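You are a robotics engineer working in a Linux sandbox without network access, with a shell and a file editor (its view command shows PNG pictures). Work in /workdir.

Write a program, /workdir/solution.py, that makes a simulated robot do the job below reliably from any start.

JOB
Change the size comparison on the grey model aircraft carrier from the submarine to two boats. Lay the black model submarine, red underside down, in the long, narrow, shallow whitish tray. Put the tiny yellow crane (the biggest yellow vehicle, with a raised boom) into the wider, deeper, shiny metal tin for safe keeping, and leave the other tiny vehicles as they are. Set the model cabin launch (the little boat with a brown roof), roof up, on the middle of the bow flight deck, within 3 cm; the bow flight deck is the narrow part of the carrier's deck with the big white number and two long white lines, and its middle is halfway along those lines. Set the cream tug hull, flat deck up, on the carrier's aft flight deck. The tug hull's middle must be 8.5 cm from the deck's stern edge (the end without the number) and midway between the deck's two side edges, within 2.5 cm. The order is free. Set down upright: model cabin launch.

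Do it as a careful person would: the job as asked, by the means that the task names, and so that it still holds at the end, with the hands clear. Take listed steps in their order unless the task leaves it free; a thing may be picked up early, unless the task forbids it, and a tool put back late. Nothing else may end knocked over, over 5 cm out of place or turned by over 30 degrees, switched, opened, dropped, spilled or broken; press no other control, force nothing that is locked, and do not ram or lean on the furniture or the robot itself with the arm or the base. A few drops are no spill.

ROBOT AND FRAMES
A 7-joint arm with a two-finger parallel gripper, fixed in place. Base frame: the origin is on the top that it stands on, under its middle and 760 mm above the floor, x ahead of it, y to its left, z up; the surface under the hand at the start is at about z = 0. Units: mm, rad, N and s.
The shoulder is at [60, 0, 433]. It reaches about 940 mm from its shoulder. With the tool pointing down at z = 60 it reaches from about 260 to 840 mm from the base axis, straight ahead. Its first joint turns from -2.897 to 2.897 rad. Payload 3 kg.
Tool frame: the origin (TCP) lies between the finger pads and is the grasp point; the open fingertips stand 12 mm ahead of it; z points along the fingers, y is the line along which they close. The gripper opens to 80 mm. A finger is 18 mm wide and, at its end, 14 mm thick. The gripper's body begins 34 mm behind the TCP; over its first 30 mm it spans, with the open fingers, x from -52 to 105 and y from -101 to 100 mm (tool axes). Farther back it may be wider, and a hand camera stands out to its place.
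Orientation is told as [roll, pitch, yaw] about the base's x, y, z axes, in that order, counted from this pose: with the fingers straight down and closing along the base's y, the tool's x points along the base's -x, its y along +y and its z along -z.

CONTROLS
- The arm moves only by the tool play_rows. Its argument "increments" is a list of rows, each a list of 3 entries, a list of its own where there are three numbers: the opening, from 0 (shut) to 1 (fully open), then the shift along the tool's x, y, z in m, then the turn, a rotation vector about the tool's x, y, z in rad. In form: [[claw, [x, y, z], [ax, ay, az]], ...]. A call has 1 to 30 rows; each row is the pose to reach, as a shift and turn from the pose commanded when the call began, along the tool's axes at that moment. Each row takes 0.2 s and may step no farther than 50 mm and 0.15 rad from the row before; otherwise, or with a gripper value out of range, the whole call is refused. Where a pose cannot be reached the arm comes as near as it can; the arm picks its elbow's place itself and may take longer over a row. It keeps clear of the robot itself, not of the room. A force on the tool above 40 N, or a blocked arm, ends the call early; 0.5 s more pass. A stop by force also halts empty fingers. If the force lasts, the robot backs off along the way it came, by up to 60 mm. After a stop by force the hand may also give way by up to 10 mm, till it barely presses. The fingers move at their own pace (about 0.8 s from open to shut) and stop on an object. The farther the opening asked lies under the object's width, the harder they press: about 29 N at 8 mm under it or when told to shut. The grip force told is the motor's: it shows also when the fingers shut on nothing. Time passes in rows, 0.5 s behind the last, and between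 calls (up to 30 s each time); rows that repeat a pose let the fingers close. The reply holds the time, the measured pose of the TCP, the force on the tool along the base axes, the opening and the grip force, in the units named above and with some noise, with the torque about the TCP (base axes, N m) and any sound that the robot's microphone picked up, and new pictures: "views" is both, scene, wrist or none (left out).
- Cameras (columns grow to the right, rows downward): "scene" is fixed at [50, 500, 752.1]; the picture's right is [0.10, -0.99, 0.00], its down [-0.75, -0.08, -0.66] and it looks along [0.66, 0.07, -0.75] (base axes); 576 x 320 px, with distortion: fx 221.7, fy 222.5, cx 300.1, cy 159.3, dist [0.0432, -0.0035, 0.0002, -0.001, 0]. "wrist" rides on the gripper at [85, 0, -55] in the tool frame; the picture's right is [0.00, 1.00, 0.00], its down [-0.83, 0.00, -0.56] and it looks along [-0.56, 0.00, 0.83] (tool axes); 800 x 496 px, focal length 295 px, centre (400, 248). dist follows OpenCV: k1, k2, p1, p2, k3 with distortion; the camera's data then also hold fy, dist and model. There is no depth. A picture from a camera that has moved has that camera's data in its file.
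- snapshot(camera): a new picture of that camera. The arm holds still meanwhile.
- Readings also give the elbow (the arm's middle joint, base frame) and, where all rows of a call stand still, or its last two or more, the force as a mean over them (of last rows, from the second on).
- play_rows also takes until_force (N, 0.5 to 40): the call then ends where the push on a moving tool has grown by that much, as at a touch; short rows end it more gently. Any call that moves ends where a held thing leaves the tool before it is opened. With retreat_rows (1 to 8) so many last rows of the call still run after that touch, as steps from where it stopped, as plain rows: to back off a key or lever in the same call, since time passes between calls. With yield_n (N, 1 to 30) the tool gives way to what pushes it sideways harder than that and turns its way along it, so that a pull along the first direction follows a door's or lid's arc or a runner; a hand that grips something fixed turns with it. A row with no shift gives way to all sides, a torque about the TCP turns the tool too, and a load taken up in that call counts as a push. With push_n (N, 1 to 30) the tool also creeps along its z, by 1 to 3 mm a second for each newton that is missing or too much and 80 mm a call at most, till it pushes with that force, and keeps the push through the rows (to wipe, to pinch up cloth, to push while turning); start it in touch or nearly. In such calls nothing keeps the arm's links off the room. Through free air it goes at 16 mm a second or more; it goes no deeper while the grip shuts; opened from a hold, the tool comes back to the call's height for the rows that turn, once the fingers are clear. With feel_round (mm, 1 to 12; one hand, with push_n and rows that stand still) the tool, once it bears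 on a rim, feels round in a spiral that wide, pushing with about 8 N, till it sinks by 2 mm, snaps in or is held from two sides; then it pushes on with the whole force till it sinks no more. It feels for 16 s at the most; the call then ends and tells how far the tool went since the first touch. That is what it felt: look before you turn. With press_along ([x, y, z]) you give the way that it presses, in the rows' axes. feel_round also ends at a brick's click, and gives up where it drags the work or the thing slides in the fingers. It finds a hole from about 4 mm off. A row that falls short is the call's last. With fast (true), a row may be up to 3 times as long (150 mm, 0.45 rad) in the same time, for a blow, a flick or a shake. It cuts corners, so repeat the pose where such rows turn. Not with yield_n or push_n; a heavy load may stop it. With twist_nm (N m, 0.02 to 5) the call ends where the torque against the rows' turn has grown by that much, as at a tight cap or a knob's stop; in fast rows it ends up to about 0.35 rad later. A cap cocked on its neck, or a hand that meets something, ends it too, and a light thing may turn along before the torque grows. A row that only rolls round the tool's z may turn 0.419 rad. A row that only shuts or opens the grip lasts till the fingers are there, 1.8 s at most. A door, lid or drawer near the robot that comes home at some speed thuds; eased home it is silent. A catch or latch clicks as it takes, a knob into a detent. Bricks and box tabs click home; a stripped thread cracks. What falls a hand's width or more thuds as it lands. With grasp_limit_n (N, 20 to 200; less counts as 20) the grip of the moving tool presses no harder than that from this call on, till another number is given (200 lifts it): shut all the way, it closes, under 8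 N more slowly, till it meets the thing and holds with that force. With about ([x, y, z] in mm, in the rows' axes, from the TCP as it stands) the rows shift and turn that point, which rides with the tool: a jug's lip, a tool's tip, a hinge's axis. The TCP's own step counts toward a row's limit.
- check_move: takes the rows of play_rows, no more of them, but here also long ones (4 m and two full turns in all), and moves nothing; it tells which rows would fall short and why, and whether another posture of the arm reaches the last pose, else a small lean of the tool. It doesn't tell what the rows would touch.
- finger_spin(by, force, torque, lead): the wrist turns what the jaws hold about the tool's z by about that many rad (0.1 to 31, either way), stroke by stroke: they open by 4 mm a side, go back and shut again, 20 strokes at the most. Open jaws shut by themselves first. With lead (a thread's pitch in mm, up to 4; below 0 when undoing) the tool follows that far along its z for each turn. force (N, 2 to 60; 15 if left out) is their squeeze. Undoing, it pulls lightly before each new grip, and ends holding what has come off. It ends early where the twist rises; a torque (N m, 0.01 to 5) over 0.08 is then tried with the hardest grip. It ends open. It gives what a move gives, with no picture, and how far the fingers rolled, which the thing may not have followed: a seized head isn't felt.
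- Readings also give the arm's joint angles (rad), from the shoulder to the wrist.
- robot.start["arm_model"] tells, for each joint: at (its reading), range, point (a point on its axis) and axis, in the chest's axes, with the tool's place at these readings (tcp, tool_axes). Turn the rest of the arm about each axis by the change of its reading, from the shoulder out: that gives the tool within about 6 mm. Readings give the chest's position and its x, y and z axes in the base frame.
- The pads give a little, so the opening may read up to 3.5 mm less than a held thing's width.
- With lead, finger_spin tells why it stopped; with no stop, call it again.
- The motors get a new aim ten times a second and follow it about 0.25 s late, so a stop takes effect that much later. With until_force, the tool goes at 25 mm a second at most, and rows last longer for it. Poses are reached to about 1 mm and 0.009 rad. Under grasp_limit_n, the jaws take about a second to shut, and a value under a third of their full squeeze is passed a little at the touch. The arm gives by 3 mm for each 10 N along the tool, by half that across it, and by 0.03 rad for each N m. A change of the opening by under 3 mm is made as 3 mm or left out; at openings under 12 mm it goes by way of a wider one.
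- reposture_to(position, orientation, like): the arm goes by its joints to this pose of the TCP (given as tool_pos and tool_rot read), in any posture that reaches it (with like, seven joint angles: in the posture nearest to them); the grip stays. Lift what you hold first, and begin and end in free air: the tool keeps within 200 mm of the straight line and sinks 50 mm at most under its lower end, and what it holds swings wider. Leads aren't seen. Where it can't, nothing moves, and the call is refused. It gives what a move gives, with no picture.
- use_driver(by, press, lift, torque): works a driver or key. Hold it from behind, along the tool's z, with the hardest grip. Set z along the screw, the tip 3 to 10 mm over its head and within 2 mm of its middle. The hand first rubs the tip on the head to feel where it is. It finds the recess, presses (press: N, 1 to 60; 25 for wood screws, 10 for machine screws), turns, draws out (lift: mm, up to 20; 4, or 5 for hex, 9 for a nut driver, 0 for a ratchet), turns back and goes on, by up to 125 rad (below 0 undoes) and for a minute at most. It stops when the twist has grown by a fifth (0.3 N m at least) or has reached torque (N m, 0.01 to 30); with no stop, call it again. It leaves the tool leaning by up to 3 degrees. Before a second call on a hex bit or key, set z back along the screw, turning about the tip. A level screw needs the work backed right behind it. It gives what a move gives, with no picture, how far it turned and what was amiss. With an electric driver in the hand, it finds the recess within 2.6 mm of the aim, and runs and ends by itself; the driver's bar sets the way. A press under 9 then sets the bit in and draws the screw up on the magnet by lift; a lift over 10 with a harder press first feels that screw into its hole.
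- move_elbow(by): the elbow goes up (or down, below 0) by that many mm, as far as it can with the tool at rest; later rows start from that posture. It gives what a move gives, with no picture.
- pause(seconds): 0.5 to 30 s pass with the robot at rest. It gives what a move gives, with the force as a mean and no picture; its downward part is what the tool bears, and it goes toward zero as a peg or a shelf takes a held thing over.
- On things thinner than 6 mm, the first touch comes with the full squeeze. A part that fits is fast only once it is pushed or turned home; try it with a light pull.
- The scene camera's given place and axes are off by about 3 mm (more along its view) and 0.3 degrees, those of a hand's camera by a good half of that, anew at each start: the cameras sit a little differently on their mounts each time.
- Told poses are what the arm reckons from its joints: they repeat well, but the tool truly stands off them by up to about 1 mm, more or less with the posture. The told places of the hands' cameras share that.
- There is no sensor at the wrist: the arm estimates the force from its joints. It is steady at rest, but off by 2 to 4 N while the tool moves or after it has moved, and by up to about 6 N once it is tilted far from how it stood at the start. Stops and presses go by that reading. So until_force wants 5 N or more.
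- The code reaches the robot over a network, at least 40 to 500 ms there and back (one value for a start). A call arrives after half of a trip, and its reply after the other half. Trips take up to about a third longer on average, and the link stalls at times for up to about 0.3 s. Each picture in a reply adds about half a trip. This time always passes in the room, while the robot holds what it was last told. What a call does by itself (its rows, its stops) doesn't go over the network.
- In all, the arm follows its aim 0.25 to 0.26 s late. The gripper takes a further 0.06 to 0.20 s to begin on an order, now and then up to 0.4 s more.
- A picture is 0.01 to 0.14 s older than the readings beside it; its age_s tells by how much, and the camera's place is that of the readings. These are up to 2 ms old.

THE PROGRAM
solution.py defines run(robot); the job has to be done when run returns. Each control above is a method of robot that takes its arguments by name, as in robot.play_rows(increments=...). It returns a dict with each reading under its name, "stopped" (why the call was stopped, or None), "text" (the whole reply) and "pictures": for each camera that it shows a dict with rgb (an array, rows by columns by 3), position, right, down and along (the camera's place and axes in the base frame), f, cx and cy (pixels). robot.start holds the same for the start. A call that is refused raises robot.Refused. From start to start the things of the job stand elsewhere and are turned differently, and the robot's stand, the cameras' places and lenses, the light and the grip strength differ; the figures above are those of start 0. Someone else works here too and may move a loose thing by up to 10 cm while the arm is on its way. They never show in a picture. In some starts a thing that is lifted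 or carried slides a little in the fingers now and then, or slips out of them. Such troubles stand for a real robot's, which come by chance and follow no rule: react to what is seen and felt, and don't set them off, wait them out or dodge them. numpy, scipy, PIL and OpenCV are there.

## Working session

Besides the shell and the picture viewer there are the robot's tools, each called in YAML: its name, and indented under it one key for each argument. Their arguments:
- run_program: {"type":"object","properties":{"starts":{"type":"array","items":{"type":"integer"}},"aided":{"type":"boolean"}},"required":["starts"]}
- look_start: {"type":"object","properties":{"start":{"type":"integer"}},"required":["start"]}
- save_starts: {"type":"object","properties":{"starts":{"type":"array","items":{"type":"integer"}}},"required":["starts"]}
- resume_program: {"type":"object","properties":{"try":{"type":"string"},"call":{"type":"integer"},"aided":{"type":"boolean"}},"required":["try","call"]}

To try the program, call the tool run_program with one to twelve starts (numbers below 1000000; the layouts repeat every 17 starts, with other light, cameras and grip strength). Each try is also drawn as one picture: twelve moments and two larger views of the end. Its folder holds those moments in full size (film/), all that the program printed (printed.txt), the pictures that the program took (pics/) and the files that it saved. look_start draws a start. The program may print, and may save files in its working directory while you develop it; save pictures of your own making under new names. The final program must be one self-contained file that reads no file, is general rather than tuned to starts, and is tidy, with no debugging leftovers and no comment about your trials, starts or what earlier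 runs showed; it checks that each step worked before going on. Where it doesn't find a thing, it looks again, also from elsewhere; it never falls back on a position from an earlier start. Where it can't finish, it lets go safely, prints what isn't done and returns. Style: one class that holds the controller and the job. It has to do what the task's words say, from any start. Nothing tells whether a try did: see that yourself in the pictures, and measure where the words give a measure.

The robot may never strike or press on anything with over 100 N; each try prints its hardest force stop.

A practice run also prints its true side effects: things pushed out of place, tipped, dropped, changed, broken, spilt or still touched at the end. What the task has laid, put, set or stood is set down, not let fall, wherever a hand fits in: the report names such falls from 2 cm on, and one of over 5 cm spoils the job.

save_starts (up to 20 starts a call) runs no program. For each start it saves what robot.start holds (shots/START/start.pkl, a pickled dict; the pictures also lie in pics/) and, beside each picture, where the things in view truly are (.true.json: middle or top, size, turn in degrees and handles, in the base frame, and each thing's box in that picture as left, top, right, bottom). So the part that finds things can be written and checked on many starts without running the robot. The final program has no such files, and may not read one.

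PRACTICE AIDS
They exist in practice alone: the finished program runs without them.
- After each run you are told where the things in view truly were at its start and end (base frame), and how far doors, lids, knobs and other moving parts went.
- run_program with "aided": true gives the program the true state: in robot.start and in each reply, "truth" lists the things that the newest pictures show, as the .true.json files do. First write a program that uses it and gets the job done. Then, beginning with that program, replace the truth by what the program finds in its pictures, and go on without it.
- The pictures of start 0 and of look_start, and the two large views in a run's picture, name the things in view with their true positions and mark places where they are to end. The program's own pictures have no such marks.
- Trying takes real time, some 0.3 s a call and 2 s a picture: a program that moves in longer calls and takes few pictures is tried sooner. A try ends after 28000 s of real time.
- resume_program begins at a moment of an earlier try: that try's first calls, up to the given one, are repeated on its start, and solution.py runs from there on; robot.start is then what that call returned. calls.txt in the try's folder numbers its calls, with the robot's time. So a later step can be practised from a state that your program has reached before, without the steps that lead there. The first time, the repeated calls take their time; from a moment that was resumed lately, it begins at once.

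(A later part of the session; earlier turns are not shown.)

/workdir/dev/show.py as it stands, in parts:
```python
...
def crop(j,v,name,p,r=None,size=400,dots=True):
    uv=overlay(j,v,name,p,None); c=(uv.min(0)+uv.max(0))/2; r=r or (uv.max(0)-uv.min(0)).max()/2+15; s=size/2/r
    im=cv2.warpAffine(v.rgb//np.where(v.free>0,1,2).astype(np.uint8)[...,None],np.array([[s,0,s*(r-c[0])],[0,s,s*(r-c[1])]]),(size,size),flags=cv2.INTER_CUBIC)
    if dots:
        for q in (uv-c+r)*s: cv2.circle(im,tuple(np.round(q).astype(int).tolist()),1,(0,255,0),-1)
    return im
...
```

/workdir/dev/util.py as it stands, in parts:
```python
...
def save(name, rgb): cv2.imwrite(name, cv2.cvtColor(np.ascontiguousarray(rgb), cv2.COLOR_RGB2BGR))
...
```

View /workdir/runs/027_start201/film.png

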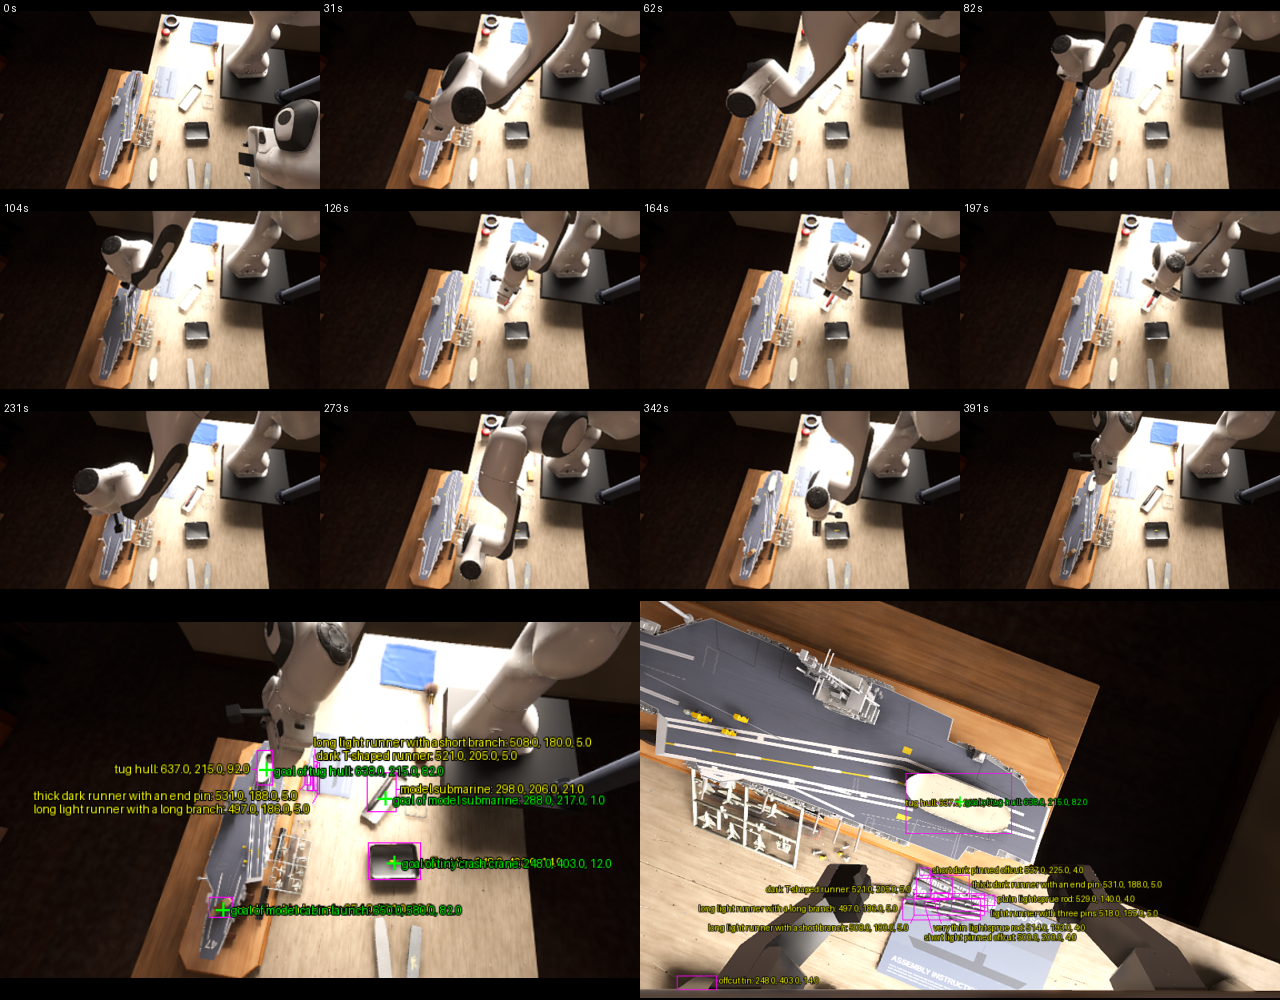

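```bash
cd /workdir/dev; cat > ends.py <<'E'
import sys,glob,os
from PIL import Image, ImageDraw
dirs=[d for a in sys.argv[2:] for d in sorted(glob.glob(f'/workdir/runs/{a}'))]
W,H=320,200
out=Image.new('RGB',(4*W,H*len(dirs)))
for r,d in enumerate(dirs):
    ps=sorted(glob.glob(d+'/pics/*_wrist.png'))[-4:]
    for c,p in enumerate(ps):
        im=Image.open(p).convert('RGB').crop((400-160,248-100,400+160,248+100))
        ImageDraw.Draw(im).text((3,3),os.path.basename(d)[-3:]+' '+os.path.basename(p)[:3],fill=(0,255,0))
        out.paste(im,(c*W,r*H))
out.save(sys.argv[1])
E
python ends.py /tmp/e1.png '027_start20[0-4]'; python ends.py /tmp/e2.png '027_start20[5-8]'
```

```text
(no output)
```

View /tmp/e1.png

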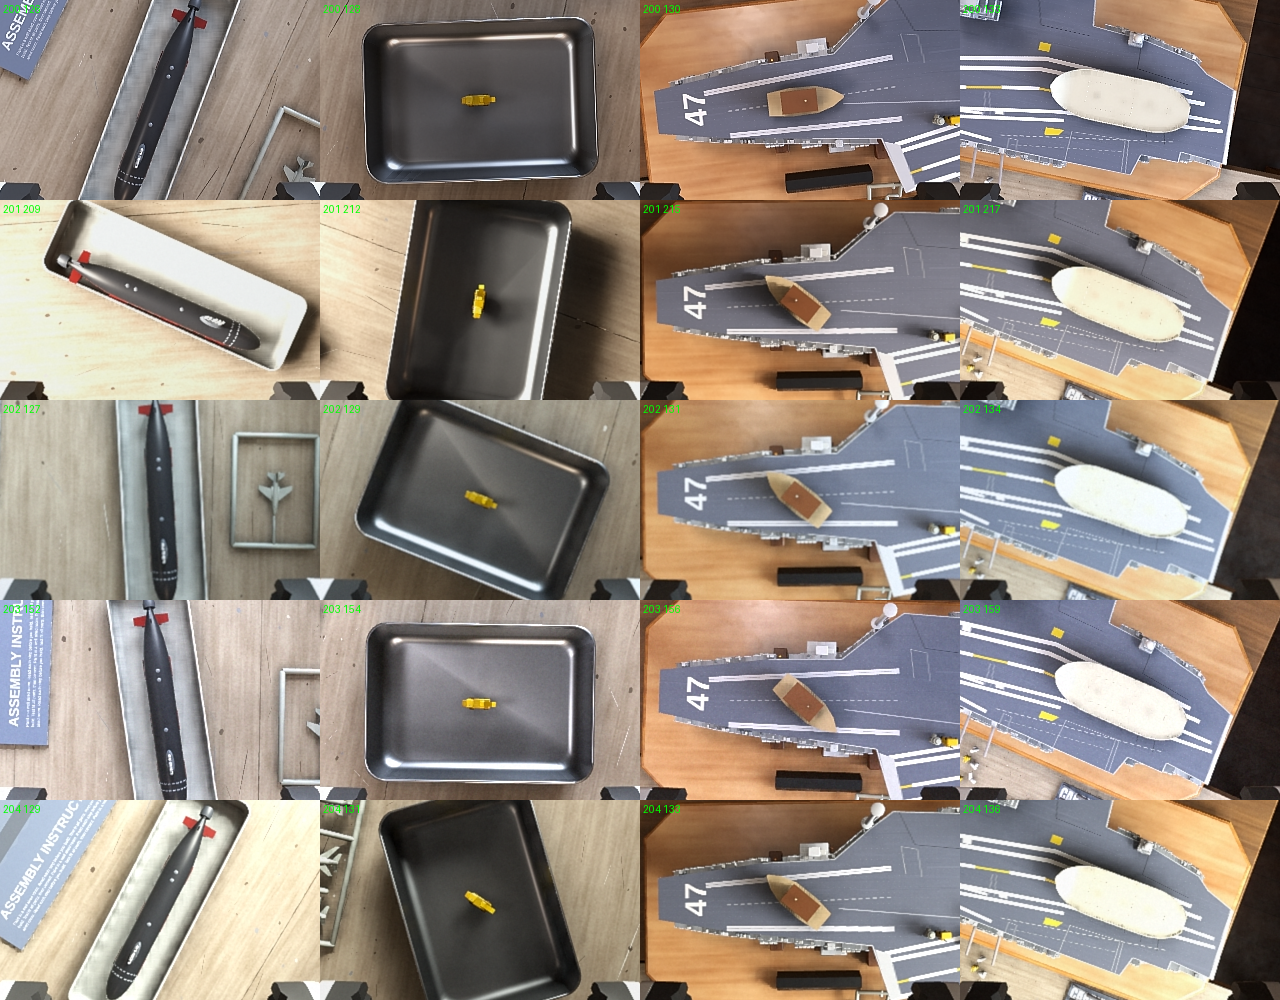

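View /tmp/e2.png

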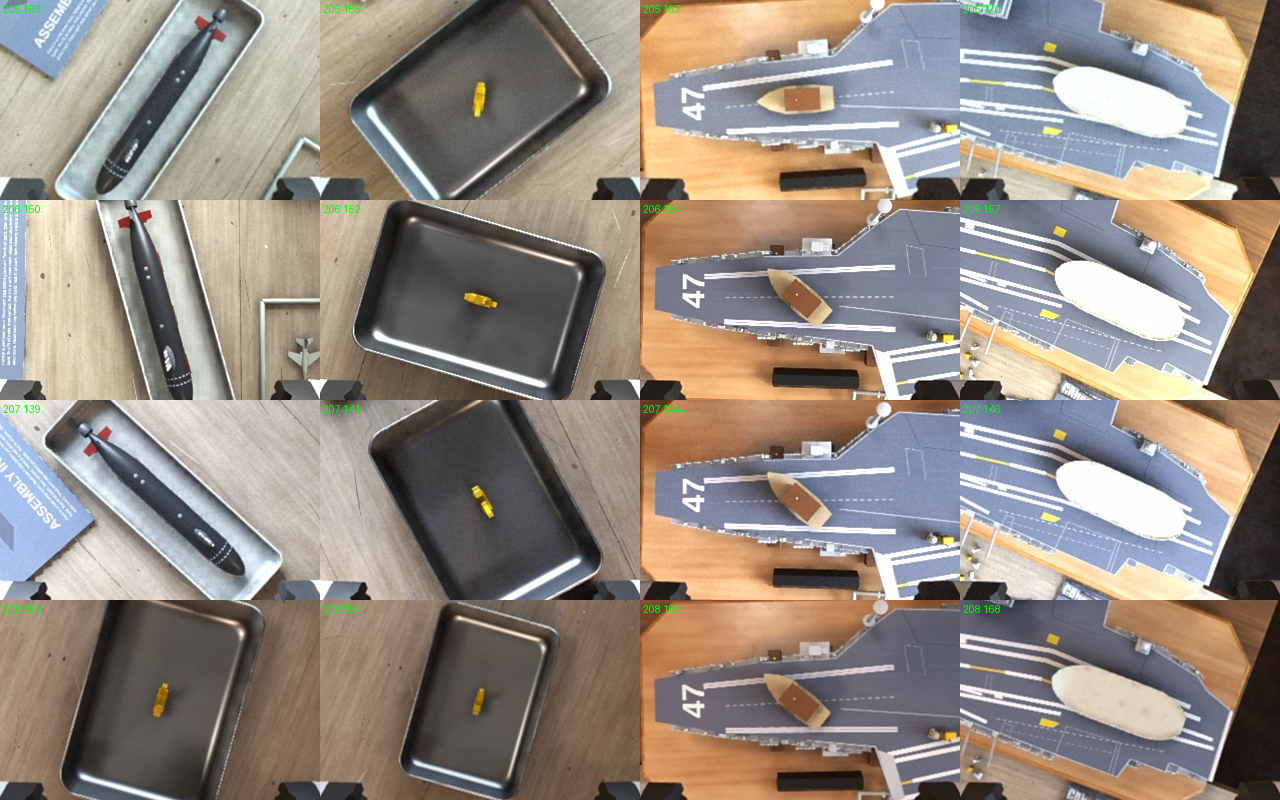

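run_program:
  starts: [209,210,211,212,213,214,215,216]
  aided: false

```text
start 209: the program ran to its end; ended at 308 s after 140 calls; force stops 0; side effects: none; picture: runs/028_start209/film.png
truly, at the start (base frame, mm): model submarine middle [590.0, -286.0, 99.0], turned -132.0 degrees; weighing tray top [310.0, -75.0, 1.0], turned 54.0 degrees; tiny crash crane middle [716.0, -166.0, 92.0], turned -135.0 degrees; offcut tin middle [537.0, 152.0, 14.0], turned -45.0 degrees; model cabin launch middle [363.0, -128.0, 16.0], turned -135.0 degrees; bow flight deck top [871.0, -51.0, 82.0], turned -135.0 degrees; tug hull middle [748.0, 218.0, 10.0], turned -130.0 degrees; aft flight deck top [603.0, -299.0, 82.0], turned -135.0 degrees; stubby thick light offcut middle [461.0, -231.0, 5.0], turned -135.0 degrees; thin dark sprue rod middle [467.0, -235.0, 4.0], turned -132.0 degrees; light runner with three pins middle [476.0, -256.0, 5.0], turned -135.0 degrees; long light runner with a short branch middle [486.0, -232.0, 5.0], turned -135.0 degrees; long light runner with a long branch middle [483.0, -219.0, 5.0], turned -135.0 degrees; thin dark sprue rod middle [479.0, -217.0, 4.0], turned -135.0 degrees; plain light sprue rod middle [474.0, -275.0, 4.0], turned -135.0 degrees; booklet cover middle [420.0, -236.0, 3.0], turned to -0.0 degrees (shut 0.0, open 180.0)
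truly, at the end (base frame, mm): model submarine middle [310.0, -75.0, 21.0], turned -126.0 degrees; weighing tray top [310.0, -75.0, 1.0], turned 54.0 degrees; offcut tin middle [537.0, 152.0, 14.0], turned -45.0 degrees; model cabin launch middle [872.0, -50.0, 98.0], turned 44.0 degrees; bow flight deck top [871.0, -51.0, 82.0], turned -135.0 degrees; tug hull middle [602.0, -299.0, 92.0], turned -134.0 degrees; aft flight deck top [603.0, -299.0, 82.0], turned -135.0 degrees; short dark pinned offcut middle [539.0, -220.0, 4.0], turned -135.0 degrees; thick dark runner with an end pin middle [508.0, -242.0, 5.0], turned -135.0 degrees; dark T-shaped runner middle [513.0, -223.0, 5.0], turned -135.0 degrees; very thin light sprue rod middle [501.0, -227.0, 4.0], turned -135.0 degrees; long light runner with a short branch middle [486.0, -232.0, 5.0], turned -135.0 degrees; light runner with three pins middle [476.0, -256.0, 5.0], turned -135.0 degrees; plain light sprue rod middle [474.0, -275.0, 4.0], turned -135.0 degrees; short light pinned offcut middle [496.0, -212.0, 4.0], turned -135.0 degrees; long light runner with a long branch middle [483.0, -219.0, 5.0], turned -135.0 degrees
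truly, parts that move: booklet cover turns from 0 (shut) to 180 (open) degrees: -0 at the start, -0 to -0 on the way, -0 at the end; turntable platter turns from 0 (shut) to 360 (open) degrees: -0 at the start, -0 to -0 on the way, -0 at the end; kitchen scale tare button slides from 0 (shut) to 2 (open) mm: -0 at the start, -0 to -0 on the way, -0 at the end
Done: submarine in the tray, crane in the tin, launch on the bow deck, tug hull on the aft deck.

start 210: the program ran to its end; ended at 250 s after 109 calls; force stops 0; side effects: none; picture: runs/028_start210/film.png
truly, at the start (base frame, mm): model submarine middle [619.0, 265.0, 99.0], turned -87.0 degrees; weighing tray top [310.0, 200.0, 1.0], turned -90.0 degrees; tiny crash crane middle [623.0, 438.0, 92.0], turned -90.0 degrees; offcut tin middle [343.0, 457.0, 14.0], turned -110.0 degrees; model cabin launch middle [233.0, 551.0, 16.0], turned -90.0 degrees; bow flight deck top [652.0, 630.0, 82.0], turned -90.0 degrees; tug hull middle [371.0, 650.0, 10.0], turned -85.0 degrees; aft flight deck top [638.0, 265.0, 82.0], turned -90.0 degrees; short thin dark sprue rod middle [498.0, 277.0, 4.0], turned -90.0 degrees; short light pinned offcut middle [500.0, 250.0, 4.0], turned -90.0 degrees; dark T-shaped runner middle [521.0, 255.0, 5.0], turned -90.0 degrees; long light runner with a long branch middle [497.0, 236.0, 5.0], turned -90.0 degrees; thin dark sprue rod middle [492.0, 235.0, 4.0], turned -90.0 degrees; very thin light sprue rod middle [514.0, 243.0, 4.0], turned -90.0 degrees; long light runner with a short branch middle [508.0, 230.0, 5.0], turned -90.0 degrees; sprue corner middle [497.0, 312.0, 2.0], turned -90.0 degrees
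truly, at the end (base frame, mm): model submarine middle [310.0, 200.0, 21.0], turned -90.0 degrees; weighing tray top [310.0, 200.0, 1.0], turned -90.0 degrees; tiny crash crane middle [344.0, 458.0, 14.0], turned 45.0 degrees; offcut tin middle [343.0, 457.0, 14.0], turned -110.0 degrees; model cabin launch middle [656.0, 631.0, 98.0], turned 50.0 degrees; bow flight deck top [652.0, 630.0, 82.0], turned -90.0 degrees; tug hull middle [639.0, 265.0, 92.0], turned -90.0 degrees; aft flight deck top [638.0, 265.0, 82.0], turned -90.0 degrees; thick dark runner with an end pin middle [531.0, 238.0, 5.0], turned -90.0 degrees; short dark pinned offcut middle [537.0, 275.0, 4.0], turned -90.0 degrees; dark T-shaped runner middle [521.0, 255.0, 5.0], turned -90.0 degrees; very thin light sprue rod middle [514.0, 243.0, 4.0], turned -90.0 degrees; plain light sprue rod middle [529.0, 190.0, 4.0], turned -90.0 degrees; light runner with three pins middle [518.0, 205.0, 5.0], turned -90.0 degrees; long light runner with a short branch middle [508.0, 230.0, 5.0], turned -90.0 degrees; short light pinned offcut middle [500.0, 250.0, 4.0], turned -90.0 degrees
truly, parts that move: dial turns from 0 (shut) to 355 (open) degrees: 0 at the start, 0 to 0 on the way, 0 at the end; booklet cover turns from 0 (shut) to 180 (open) degrees: -0 at the start, -0 to -0 on the way, -0 at the end; turntable platter turns from 0 (shut) to 360 (open) degrees: -0 at the start, -0 to -0 on the way, -0 at the end; kitchen scale tare button slides from 0 (shut) to 2 (open) mm: -0 at the start, -0 to -0 on the way, -0 at the end
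Done: submarine in the tray, crane in the tin, launch on the bow deck, tug hull on the aft deck.

start 211: the program ran to its end; ended at 222 s after 113 calls; force stops 0; side effects: none; picture: runs/028_start211/film.png
truly, at the start (base frame, mm): model submarine middle [619.0, 215.0, 99.0], turned -87.0 degrees; weighing tray top [290.0, 170.0, 1.0], turned -88.0 degrees; tiny crash crane middle [623.0, 388.0, 92.0], turned -90.0 degrees; offcut tin middle [207.0, 454.0, 14.0], turned -82.0 degrees; model cabin launch middle [456.0, 281.0, 16.0], turned -90.0 degrees; bow flight deck top [652.0, 580.0, 82.0], turned -90.0 degrees; tug hull middle [401.0, 545.0, 10.0], turned -85.0 degrees; aft flight deck top [638.0, 215.0, 82.0], turned -90.0 degrees; plain light sprue rod middle [529.0, 140.0, 4.0], turned -90.0 degrees; booklet cover middle [464.0, 130.0, 3.0], turned to -0.0 degrees (shut 0.0, open 180.0); light runner with three pins middle [518.0, 155.0, 5.0], turned -90.0 degrees; instruction booklet middle [464.0, 130.0, 1.0], turned -91.0 degrees; stubby thick light offcut middle [490.0, 162.0, 5.0], turned -90.0 degrees; thin dark sprue rod middle [497.0, 164.0, 4.0], turned -87.0 degrees; long light runner with a short branch middle [508.0, 180.0, 5.0], turned -90.0 degrees; long light runner with a long branch middle [497.0, 186.0, 5.0], turned -90.0 degrees
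truly, at the end (base frame, mm): model submarine middle [290.0, 170.0, 21.0], turned -88.0 degrees; weighing tray top [291.0, 170.0, 1.0], turned -88.0 degrees; tiny crash crane middle [207.0, 451.0, 14.0], turned 73.0 degrees; offcut tin middle [207.0, 454.0, 14.0], turned -82.0 degrees; model cabin launch middle [649.0, 573.0, 98.0], turned -131.0 degrees; bow flight deck top [652.0, 580.0, 82.0], turned -90.0 degrees; tug hull middle [638.0, 214.0, 92.0], turned -90.0 degrees; aft flight deck top [638.0, 215.0, 82.0], turned -90.0 degrees; thick dark runner with an end pin middle [531.0, 188.0, 5.0], turned -90.0 degrees; short dark pinned offcut middle [537.0, 225.0, 4.0], turned -90.0 degrees; dark T-shaped runner middle [521.0, 205.0, 5.0], turned -90.0 degrees; very thin light sprue rod middle [514.0, 193.0, 4.0], turned -90.0 degrees; plain light sprue rod middle [529.0, 140.0, 4.0], turned -90.0 degrees; light runner with three pins middle [518.0, 155.0, 5.0], turned -90.0 degrees; long light runner with a short branch middle [508.0, 180.0, 5.0], turned -90.0 degrees; short light pinned offcut middle [500.0, 200.0, 4.0], turned -90.0 degrees
truly, parts that move: booklet cover turns from 0 (shut) to 180 (open) degrees: -0 at the start, -0 to -0 on the way, -0 at the end; dial turns from 0 (shut) to 355 (open) degrees: 0 at the start, 0 to 0 on the way, 0 at the end
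Done: submarine in the tray, crane in the tin, launch on the bow deck, tug hull on the aft deck.

start 212: the program ran to its end; ended at 227 s after 112 calls; force stops 0; side effects: none; picture: runs/028_start212/film.png
truly, at the start (base frame, mm): model submarine middle [625.0, -250.0, 99.0], turned -132.0 degrees; weighing tray top [402.0, -52.0, 1.0], turned 62.0 degrees; tiny crash crane middle [751.0, -131.0, 92.0], turned -135.0 degrees; offcut tin middle [668.0, 141.0, 14.0], turned -60.0 degrees; model cabin launch middle [587.0, -20.0, 16.0], turned -135.0 degrees; bow flight deck top [907.0, -15.0, 82.0], turned -135.0 degrees; tug hull middle [798.0, 268.0, 10.0], turned -130.0 degrees; aft flight deck top [639.0, -264.0, 82.0], turned -135.0 degrees; tiny folded-wing radar plane middle [677.0, -36.0, 12.0], turned -135.0 degrees; weighing tray middle [402.0, -52.0, 7.0], turned 62.0 degrees; tiny narrow delta jet middle [695.0, -7.0, 9.0], turned -135.0 degrees; sprue corner middle [572.0, -130.0, 2.0], turned -135.0 degrees; tiny wide-winged bomber middle [720.0, -54.0, 28.0], turned -135.0 degrees; aircraft sprue middle [728.0, -13.0, 18.0], turned -135.0 degrees; tiny short-winged fighter middle [722.0, 18.0, 8.0], turned -135.0 degrees; dark runner with a middle pin middle [694.0, -64.0, 5.0], turned -135.0 degrees
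truly, at the end (base frame, mm): model submarine middle [402.0, -52.0, 21.0], turned -119.0 degrees; weighing tray top [402.0, -52.0, 1.0], turned 62.0 degrees; tiny crash crane middle [669.0, 142.0, 14.0], turned -89.0 degrees; offcut tin middle [668.0, 141.0, 14.0], turned -60.0 degrees; tug hull middle [638.0, -264.0, 92.0], turned -135.0 degrees; aft flight deck top [639.0, -264.0, 82.0], turned -135.0 degrees; short dark pinned offcut middle [574.0, -185.0, 4.0], turned -135.0 degrees; thick dark runner with an end pin middle [543.0, -207.0, 5.0], turned -135.0 degrees; dark T-shaped runner middle [549.0, -187.0, 5.0], turned -135.0 degrees; very thin light sprue rod middle [536.0, -191.0, 4.0], turned -135.0 degrees; light runner with three pins middle [511.0, -221.0, 5.0], turned -135.0 degrees; plain light sprue rod middle [509.0, -239.0, 4.0], turned -135.0 degrees; long light runner with a short branch middle [522.0, -197.0, 5.0], turned -135.0 degrees; short light pinned offcut middle [531.0, -177.0, 4.0], turned -135.0 degrees; long light runner with a long branch middle [519.0, -184.0, 5.0], turned -135.0 degrees; short thin dark sprue rod middle [548.0, -156.0, 4.0], turned -135.0 degrees
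truly, parts that move: booklet cover turns from 0 (shut) to 180 (open) degrees: -0 at the start, -0 to -0 on the way, -0 at the end; kitchen scale tare button slides from 0 (shut) to 2 (open) mm: -0 at the start, -0 to -0 on the way, -0 at the end
Done: submarine in the tray, crane in the tin, launch on the bow deck, tug hull on the aft deck.

start 213: the program ran to its end; ended at 526 s after 291 calls; force stops 0; side effects: none; picture: runs/028_start213/film.png
truly, at the start (base frame, mm): model submarine middle [619.0, 265.0, 99.0], turned -87.0 degrees; weighing tray top [265.0, 287.0, 1.0], turned -90.0 degrees; tiny crash crane middle [623.0, 438.0, 92.0], turned -90.0 degrees; offcut tin middle [376.0, 374.0, 14.0], turned -63.0 degrees; model cabin launch middle [456.0, 505.0, 16.0], turned -90.0 degrees; bow flight deck top [652.0, 630.0, 82.0], turned -90.0 degrees; tug hull middle [384.0, 697.0, 10.0], turned -85.0 degrees; aft flight deck top [638.0, 265.0, 82.0], turned -90.0 degrees; weighing tray middle [265.0, 287.0, 7.0], turned -90.0 degrees; tiny folded-wing radar plane middle [505.0, 453.0, 12.0], turned -90.0 degrees; spare runner middle [190.0, 270.0, 2.0], turned -90.0 degrees; sprue corner middle [497.0, 312.0, 2.0], turned -90.0 degrees; tiny narrow delta jet middle [497.0, 486.0, 9.0], turned -90.0 degrees; tiny wide-winged bomber middle [548.0, 470.0, 28.0], turned -90.0 degrees; aircraft sprue middle [524.0, 506.0, 18.0], turned -90.0 degrees; tiny short-winged fighter middle [498.0, 524.0, 8.0], turned -90.0 degrees
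truly, at the end (base frame, mm): model submarine middle [260.0, 287.0, 21.0], turned -90.0 degrees; weighing tray top [264.0, 287.0, 1.0], turned -90.0 degrees; offcut tin middle [377.0, 374.0, 14.0], turned -63.0 degrees; model cabin launch middle [655.0, 630.0, 98.0], turned 49.0 degrees; tug hull middle [637.0, 264.0, 92.0], turned -90.0 degrees; aft flight deck top [638.0, 265.0, 82.0], turned -90.0 degrees; thick dark runner with an end pin middle [531.0, 238.0, 5.0], turned -90.0 degrees; short dark pinned offcut middle [537.0, 275.0, 4.0], turned -90.0 degrees; dark T-shaped runner middle [521.0, 255.0, 5.0], turned -90.0 degrees; very thin light sprue rod middle [514.0, 243.0, 4.0], turned -90.0 degrees; plain light sprue rod middle [529.0, 190.0, 4.0], turned -90.0 degrees; light runner with three pins middle [518.0, 205.0, 5.0], turned -90.0 degrees; long light runner with a short branch middle [508.0, 230.0, 5.0], turned -90.0 degrees; short light pinned offcut middle [500.0, 250.0, 4.0], turned -90.0 degrees; long light runner with a long branch middle [497.0, 236.0, 5.0], turned -90.0 degrees; short thin dark sprue rod middle [498.0, 277.0, 4.0], turned -90.0 degrees
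truly, parts that move: dial turns from 0 (shut) to 355 (open) degrees: 0 at the start, 0 to 0 on the way, 0 at the end; booklet cover turns from 0 (shut) to 180 (open) degrees: -0 at the start, -0 to -0 on the way, -0 at the end; turntable platter turns from 0 (shut) to 360 (open) degrees: -0 at the start, -0 to -0 on the way, -0 at the end; kitchen scale tare button slides from 0 (shut) to 2 (open) mm: -0 at the start, -0 to -0 on the way, -0 at the end
crane: it does not show where it was
crane: the crane is nowhere to be seen
launch: something is in the way of the hand
launch: something is in the way of the hand
crane: it does not show where it was
crane: the fingers did not get hold of it
crane: the fingers did not get hold of it
crane: it does not show where it was
crane: something is in the way of the hand
Done: submarine in the tray, crane in the tin, launch on the bow deck, tug hull on the aft deck.

start 214: the program ran to its end; ended at 222 s after 108 calls; force stops 0; side effects: none; picture: runs/028_start214/film.png
truly, at the start (base frame, mm): model submarine middle [619.0, 265.0, 99.0], turned -87.0 degrees; weighing tray top [317.0, 205.0, 1.0], turned 83.0 degrees; tiny crash crane middle [623.0, 438.0, 92.0], turned -90.0 degrees; offcut tin middle [253.0, 411.0, 14.0], turned 100.0 degrees; model cabin launch middle [216.0, 546.0, 16.0], turned -90.0 degrees; bow flight deck top [652.0, 630.0, 82.0], turned -90.0 degrees; tug hull middle [331.0, 642.0, 10.0], turned -85.0 degrees; aft flight deck top [638.0, 265.0, 82.0], turned -90.0 degrees; weighing tray middle [317.0, 205.0, 7.0], turned 83.0 degrees; tiny jet middle [190.0, 272.0, 4.0], turned -90.0 degrees; spare runner middle [190.0, 270.0, 2.0], turned -90.0 degrees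; sprue corner middle [497.0, 312.0, 2.0], turned -90.0 degrees; long light runner with a long branch middle [497.0, 236.0, 5.0], turned -90.0 degrees; stubby thick light offcut middle [490.0, 212.0, 5.0], turned -90.0 degrees; booklet cover middle [464.0, 180.0, 3.0], turned to -0.0 degrees (shut 0.0, open 180.0); long light runner with a short branch middle [508.0, 230.0, 5.0], turned -90.0 degrees
truly, at the end (base frame, mm): model submarine middle [318.0, 204.0, 21.0], turned -97.0 degrees; weighing tray top [317.0, 205.0, 1.0], turned 83.0 degrees; offcut tin middle [253.0, 411.0, 14.0], turned 100.0 degrees; model cabin launch middle [656.0, 630.0, 98.0], turned 50.0 degrees; bow flight deck top [652.0, 630.0, 82.0], turned -90.0 degrees; tug hull middle [639.0, 263.0, 92.0], turned -90.0 degrees; aft flight deck top [638.0, 265.0, 82.0], turned -90.0 degrees; thick dark runner with an end pin middle [531.0, 238.0, 5.0], turned -90.0 degrees; short dark pinned offcut middle [537.0, 275.0, 4.0], turned -90.0 degrees; dark T-shaped runner middle [521.0, 255.0, 5.0], turned -90.0 degrees; very thin light sprue rod middle [514.0, 243.0, 4.0], turned -90.0 degrees; plain light sprue rod middle [529.0, 190.0, 4.0], turned -90.0 degrees; light runner with three pins middle [518.0, 205.0, 5.0], turned -90.0 degrees; long light runner with a short branch middle [508.0, 230.0, 5.0], turned -90.0 degrees; short light pinned offcut middle [500.0, 250.0, 4.0], turned -90.0 degrees; long light runner with a long branch middle [497.0, 236.0, 5.0], turned -90.0 degrees
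truly, parts that move: booklet cover turns from 0 (shut) to 180 (open) degrees: -0 at the start, -0 to -0 on the way, -0 at the end; dial turns from 0 (shut) to 355 (open) degrees: 0 at the start, 0 to 0 on the way, 0 at the end; kitchen scale tare button slides from 0 (shut) to 2 (open) mm: -0 at the start, -0 to -0 on the way, -0 at the end; turntable platter turns from 0 (shut) to 360 (open) degrees: -0 at the start, -0 to -0 on the way, -0 at the end
Done: submarine in the tray, crane in the tin, launch on the bow deck, tug hull on the aft deck.

start 215: the program ran to its end; ended at 206 s after 109 calls; force stops 0; side effects: none; picture: runs/028_start215/film.png
truly, at the start (base frame, mm): model submarine middle [619.0, 215.0, 99.0], turned -87.0 degrees; weighing tray top [326.0, 235.0, 1.0], turned 90.0 degrees; tiny crash crane middle [623.0, 388.0, 92.0], turned -90.0 degrees; offcut tin middle [389.0, 461.0, 14.0], turned -12.0 degrees; model cabin launch middle [429.0, 291.0, 16.0], turned -90.0 degrees; bow flight deck top [652.0, 580.0, 82.0], turned -90.0 degrees; tug hull middle [427.0, 704.0, 10.0], turned -85.0 degrees; aft flight deck top [638.0, 215.0, 82.0], turned -90.0 degrees; stubby thick light offcut middle [490.0, 162.0, 5.0], turned -90.0 degrees; long light runner with a short branch middle [508.0, 180.0, 5.0], turned -90.0 degrees; long light runner with a long branch middle [497.0, 186.0, 5.0], turned -90.0 degrees; thin dark sprue rod middle [497.0, 164.0, 4.0], turned -87.0 degrees; light runner with three pins middle [518.0, 155.0, 5.0], turned -90.0 degrees; thin dark sprue rod middle [492.0, 185.0, 4.0], turned -90.0 degrees; thick dark runner with an end pin middle [531.0, 188.0, 5.0], turned -90.0 degrees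; short light pinned offcut middle [500.0, 200.0, 4.0], turned -90.0 degrees
truly, at the end (base frame, mm): model submarine middle [326.0, 235.0, 21.0], turned -90.0 degrees; weighing tray top [326.0, 235.0, 1.0], turned 90.0 degrees; tiny crash crane middle [387.0, 462.0, 14.0], turned -37.0 degrees; offcut tin middle [389.0, 461.0, 14.0], turned -12.0 degrees; model cabin launch middle [653.0, 582.0, 98.0], turned 50.0 degrees; bow flight deck top [652.0, 580.0, 82.0], turned -90.0 degrees; tug hull middle [638.0, 215.0, 92.0], turned -90.0 degrees; aft flight deck top [638.0, 215.0, 82.0], turned -90.0 degrees; short dark pinned offcut middle [537.0, 225.0, 4.0], turned -90.0 degrees; thick dark runner with an end pin middle [531.0, 188.0, 5.0], turned -90.0 degrees; dark T-shaped runner middle [521.0, 205.0, 5.0], turned -90.0 degrees; very thin light sprue rod middle [514.0, 193.0, 4.0], turned -90.0 degrees; long light runner with a short branch middle [508.0, 180.0, 5.0], turned -90.0 degrees; light runner with three pins middle [518.0, 155.0, 5.0], turned -90.0 degrees; plain light sprue rod middle [529.0, 140.0, 4.0], turned -90.0 degrees; short light pinned offcut middle [500.0, 200.0, 4.0], turned -90.0 degrees
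truly, parts that move: dial turns from 0 (shut) to 355 (open) degrees: 0 at the start, 0 to 0 on the way, 0 at the end; booklet cover turns from 0 (shut) to 180 (open) degrees: -0 at the start, -0 to -0 on the way, -0 at the end; kitchen scale tare button slides from 0 (shut) to 2 (open) mm: -0 at the start, -0 to -0 on the way, -0 at the end; turntable switch slides from 0 (shut) to 10 (open) mm: 0 at the start, 0 to 0 on the way, 0 at the end
Done: submarine in the tray, crane in the tin, launch on the bow deck, tug hull on the aft deck.

start 216: the program ran to its end; ended at 255 s after 130 calls; force stops 0; side effects: none; picture: runs/028_start216/film.png
truly, at the start (base frame, mm): model submarine middle [619.0, 215.0, 99.0], turned -87.0 degrees; weighing tray top [310.0, 150.0, 1.0], turned -90.0 degrees; tiny crash crane middle [623.0, 388.0, 92.0], turned -90.0 degrees; offcut tin middle [387.0, 528.0, 14.0], turned -8.0 degrees; model cabin launch middle [215.0, 434.0, 16.0], turned -90.0 degrees; bow flight deck top [652.0, 580.0, 82.0], turned -90.0 degrees; tug hull middle [366.0, 684.0, 10.0], turned -85.0 degrees; aft flight deck top [638.0, 215.0, 82.0], turned -90.0 degrees; frigate hull middle [180.0, 640.0, 9.0], turned -93.0 degrees; destroyer hull middle [250.0, 650.0, 9.0], turned -78.0 degrees; tiny jet middle [190.0, 222.0, 4.0], turned -90.0 degrees; spare runner middle [190.0, 220.0, 2.0], turned -90.0 degrees; weighing tray middle [310.0, 150.0, 7.0], turned -90.0 degrees
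truly, at the end (base frame, mm): model submarine middle [311.0, 151.0, 21.0], turned -90.0 degrees; weighing tray top [311.0, 150.0, 1.0], turned -90.0 degrees; tiny crash crane middle [388.0, 530.0, 14.0], turned -33.0 degrees; offcut tin middle [387.0, 528.0, 14.0], turned -8.0 degrees; tug hull middle [638.0, 216.0, 92.0], turned -90.0 degrees; aft flight deck top [638.0, 215.0, 82.0], turned -90.0 degrees; short dark pinned offcut middle [537.0, 225.0, 4.0], turned -90.0 degrees; thick dark runner with an end pin middle [531.0, 188.0, 5.0], turned -90.0 degrees; dark T-shaped runner middle [521.0, 205.0, 5.0], turned -90.0 degrees; very thin light sprue rod middle [514.0, 194.0, 4.0], turned -90.0 degrees; light runner with three pins middle [518.0, 155.0, 5.0], turned -90.0 degrees; plain light sprue rod middle [529.0, 141.0, 4.0], turned -90.0 degrees; long light runner with a short branch middle [508.0, 180.0, 5.0], turned -90.0 degrees; short light pinned offcut middle [500.0, 200.0, 4.0], turned -90.0 degrees; long light runner with a long branch middle [497.0, 186.0, 5.0], turned -90.0 degrees; short thin dark sprue rod middle [498.0, 227.0, 4.0], turned -90.0 degrees
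truly, parts that move: dial turns from 0 (shut) to 355 (open) degrees: 0 at the start, 0 to 0 on the way, 0 at the end; booklet cover turns from 0 (shut) to 180 (open) degrees: -0 at the start, -0 to -0 on the way, -0 at the end; turntable platter turns from 0 (shut) to 360 (open) degrees: -0 at the start, -0 to -0 on the way, -0 at the end; kitchen scale tare button slides from 0 (shut) to 2 (open) mm: -0 at the start, -0 to -0 on the way, -0 at the end
launch: it does not show where it was
Done: submarine in the tray, crane in the tin, launch on the bow deck, tug hull on the aft deck.
```

```bash
cd /workdir/dev; python ends.py /tmp/e1.png '028_start209' '028_start21[0-2]'; python ends.py /tmp/e2.png '028_start21[3-6]'; cut -c1-170 ../runs/028_start213/calls.txt | sed -n 1,12p; ls ../runs/028_start213/pics | grep png | tr '\n' ' '
```

```text
1 3.8 s play_rows
2 3.9 s snapshot
3 6.1 s play_rows
4 6.2 s snapshot
5 8.4 s play_rows
6 8.5 s snapshot
7 10.8 s play_rows
8 10.8 s snapshot
9 26.0 s play_rows
10 26.1 s snapshot
11 35.1 s play_rows
12 35.2 s snapshot
000_scene.png 000_wrist.png 002_wrist.png 005_wrist.png 007_wrist.png 009_wrist.png 012_wrist.png 015_wrist.png 018_wrist.png 021_wrist.png 024_wrist.png 026_wrist.png 031_wrist.png 043_wrist.png 054_wrist.png 057_wrist.png 059_wrist.png 063_wrist.png 065_wrist.png 069_wrist.png 071_wrist.png 073_wrist.png 077_wrist.png 079_wrist.png 081_wrist.png 086_wrist.png 095_wrist.png 097_wrist.png 100_wrist.png 102_wrist.png 104_wrist.png 107_wrist.png 109_wrist.png 111_wrist.png 114_wrist.png 116_wrist.png 118_wrist.png 120_wrist.png 123_wrist.png 127_wrist.png 129_wrist.png 133_wrist.png 135_wrist.png 137_wrist.png 140_wrist.png 142_wrist.png 147_wrist.png 149_wrist.png 155_wrist.png 158_wrist.png 166_wrist.png 170_wrist.png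 174_wrist.png 176_wrist.png 179_wrist.png 189_wrist.png 192_wrist.png 196_wrist.png 198_wrist.png 200_wrist.png 204_wrist.png 212_wrist.png 214_wrist.png 216_wrist.png 220_wrist.png 222_wrist.png 224_wrist.png 228_wrist.png 236_wrist.png 238_wrist.png 240_wrist.png 243_wrist.png 245_wrist.png 248_wrist.png 250_wrist.png 252_wrist.png 255_wrist.png 257_wrist.png 259_wrist.png 265_wrist.png 267_wrist.png 271_wrist.png 273_wrist.png 275_wrist.png 281_wrist.png 283_wrist.png 286_wrist.png 288_wrist.png 290_wrist.png 294_wrist.png 296_wrist.png 299_wrist.png 301_wrist.png 306_wrist.png 308_wrist.png 313_wrist.png 315_wrist.png 317_wrist.png 321_wrist.png 329_wrist.png 331_wrist.png 333_wrist.png 
```

View /tmp/e1.png

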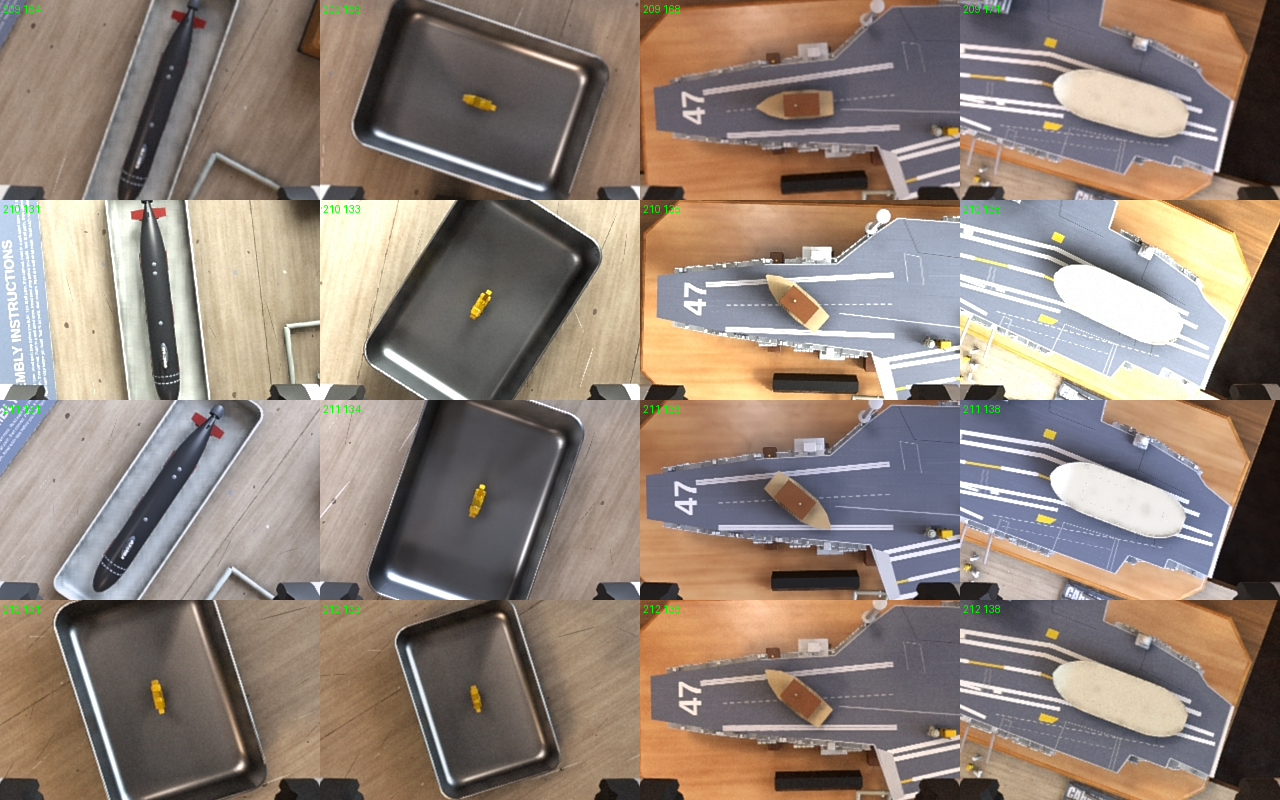

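View /tmp/e2.png

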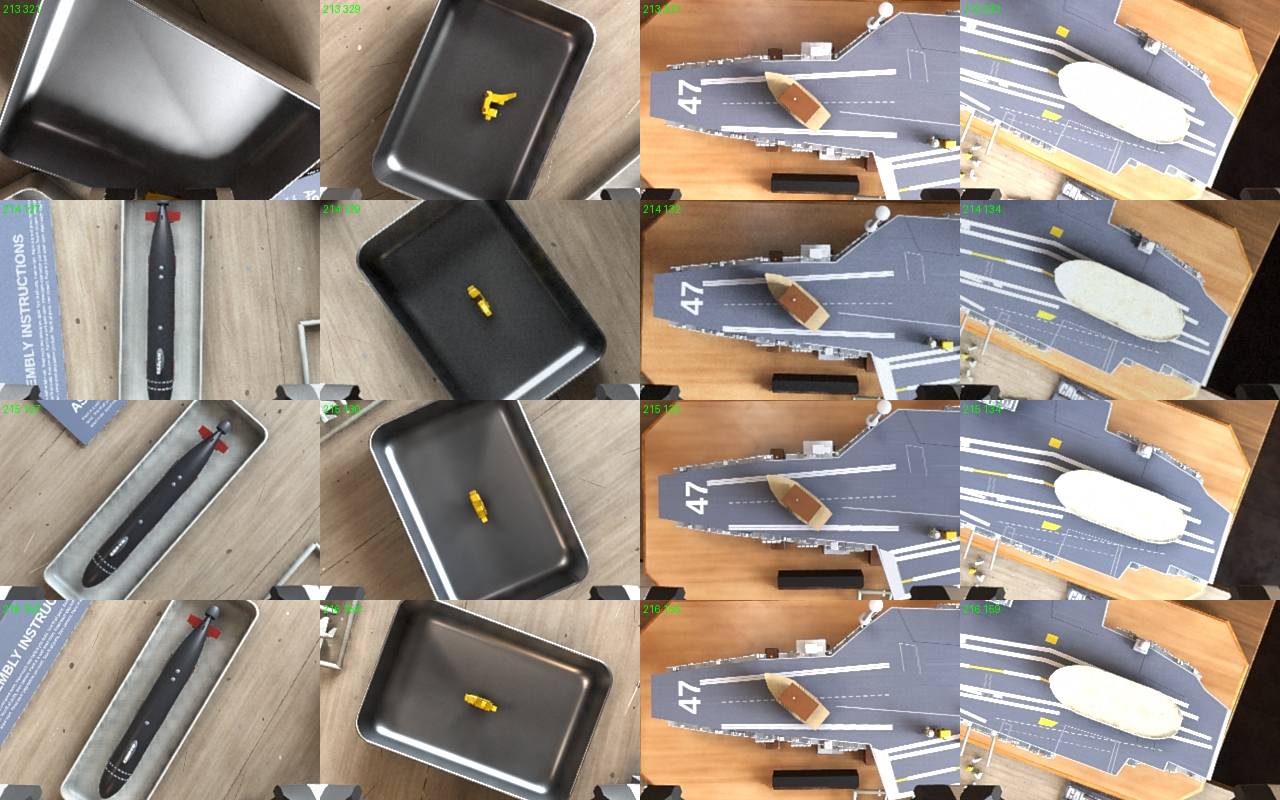

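View /workdir/runs/028_start213/film.png

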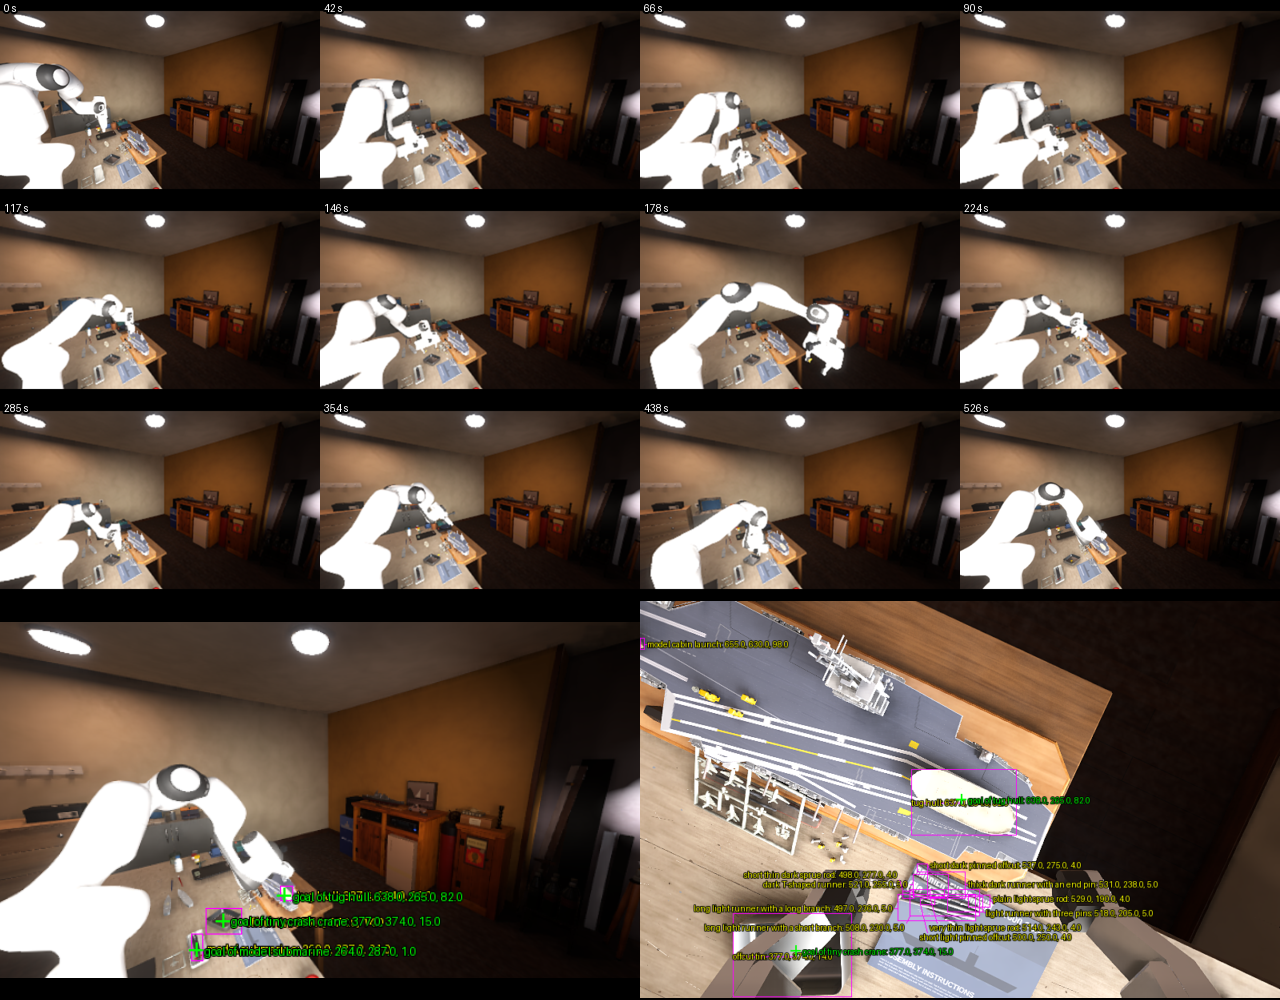

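```bash
cd /workdir/dev; cat > seq.py <<'E'
import sys,glob,os
from PIL import Image, ImageDraw
d=glob.glob(f'/workdir/runs/{sys.argv[2]}')[0]; lo,hi=int(sys.argv[3]),int(sys.argv[4])
ps=[p for p in sorted(glob.glob(d+'/pics/*_wrist.png')) if lo<=int(os.path.basename(p)[:3])<=hi]
W,H=400,248; n=4
out=Image.new('RGB',(n*W,H*((len(ps)+n-1)//n)))
for i,p in enumerate(ps):
    im=Image.open(p).convert('RGB').resize((W,H),Image.LANCZOS)
    ImageDraw.Draw(im).text((3,3),os.path.basename(p)[:3],fill=(0,255,0))
    out.paste(im,(i%n*W,i//n*H))
out.save(sys.argv[1])
E
python seq.py /tmp/s1.png 028_start213 77 140; python seq.py /tmp/s2.png 028_start213 142 204;  python seq.py /tmp/s3.png 028_start213 238 290; python seq.py /tmp/s4.png 028_start213 294 329
```

```text
(no output)
```

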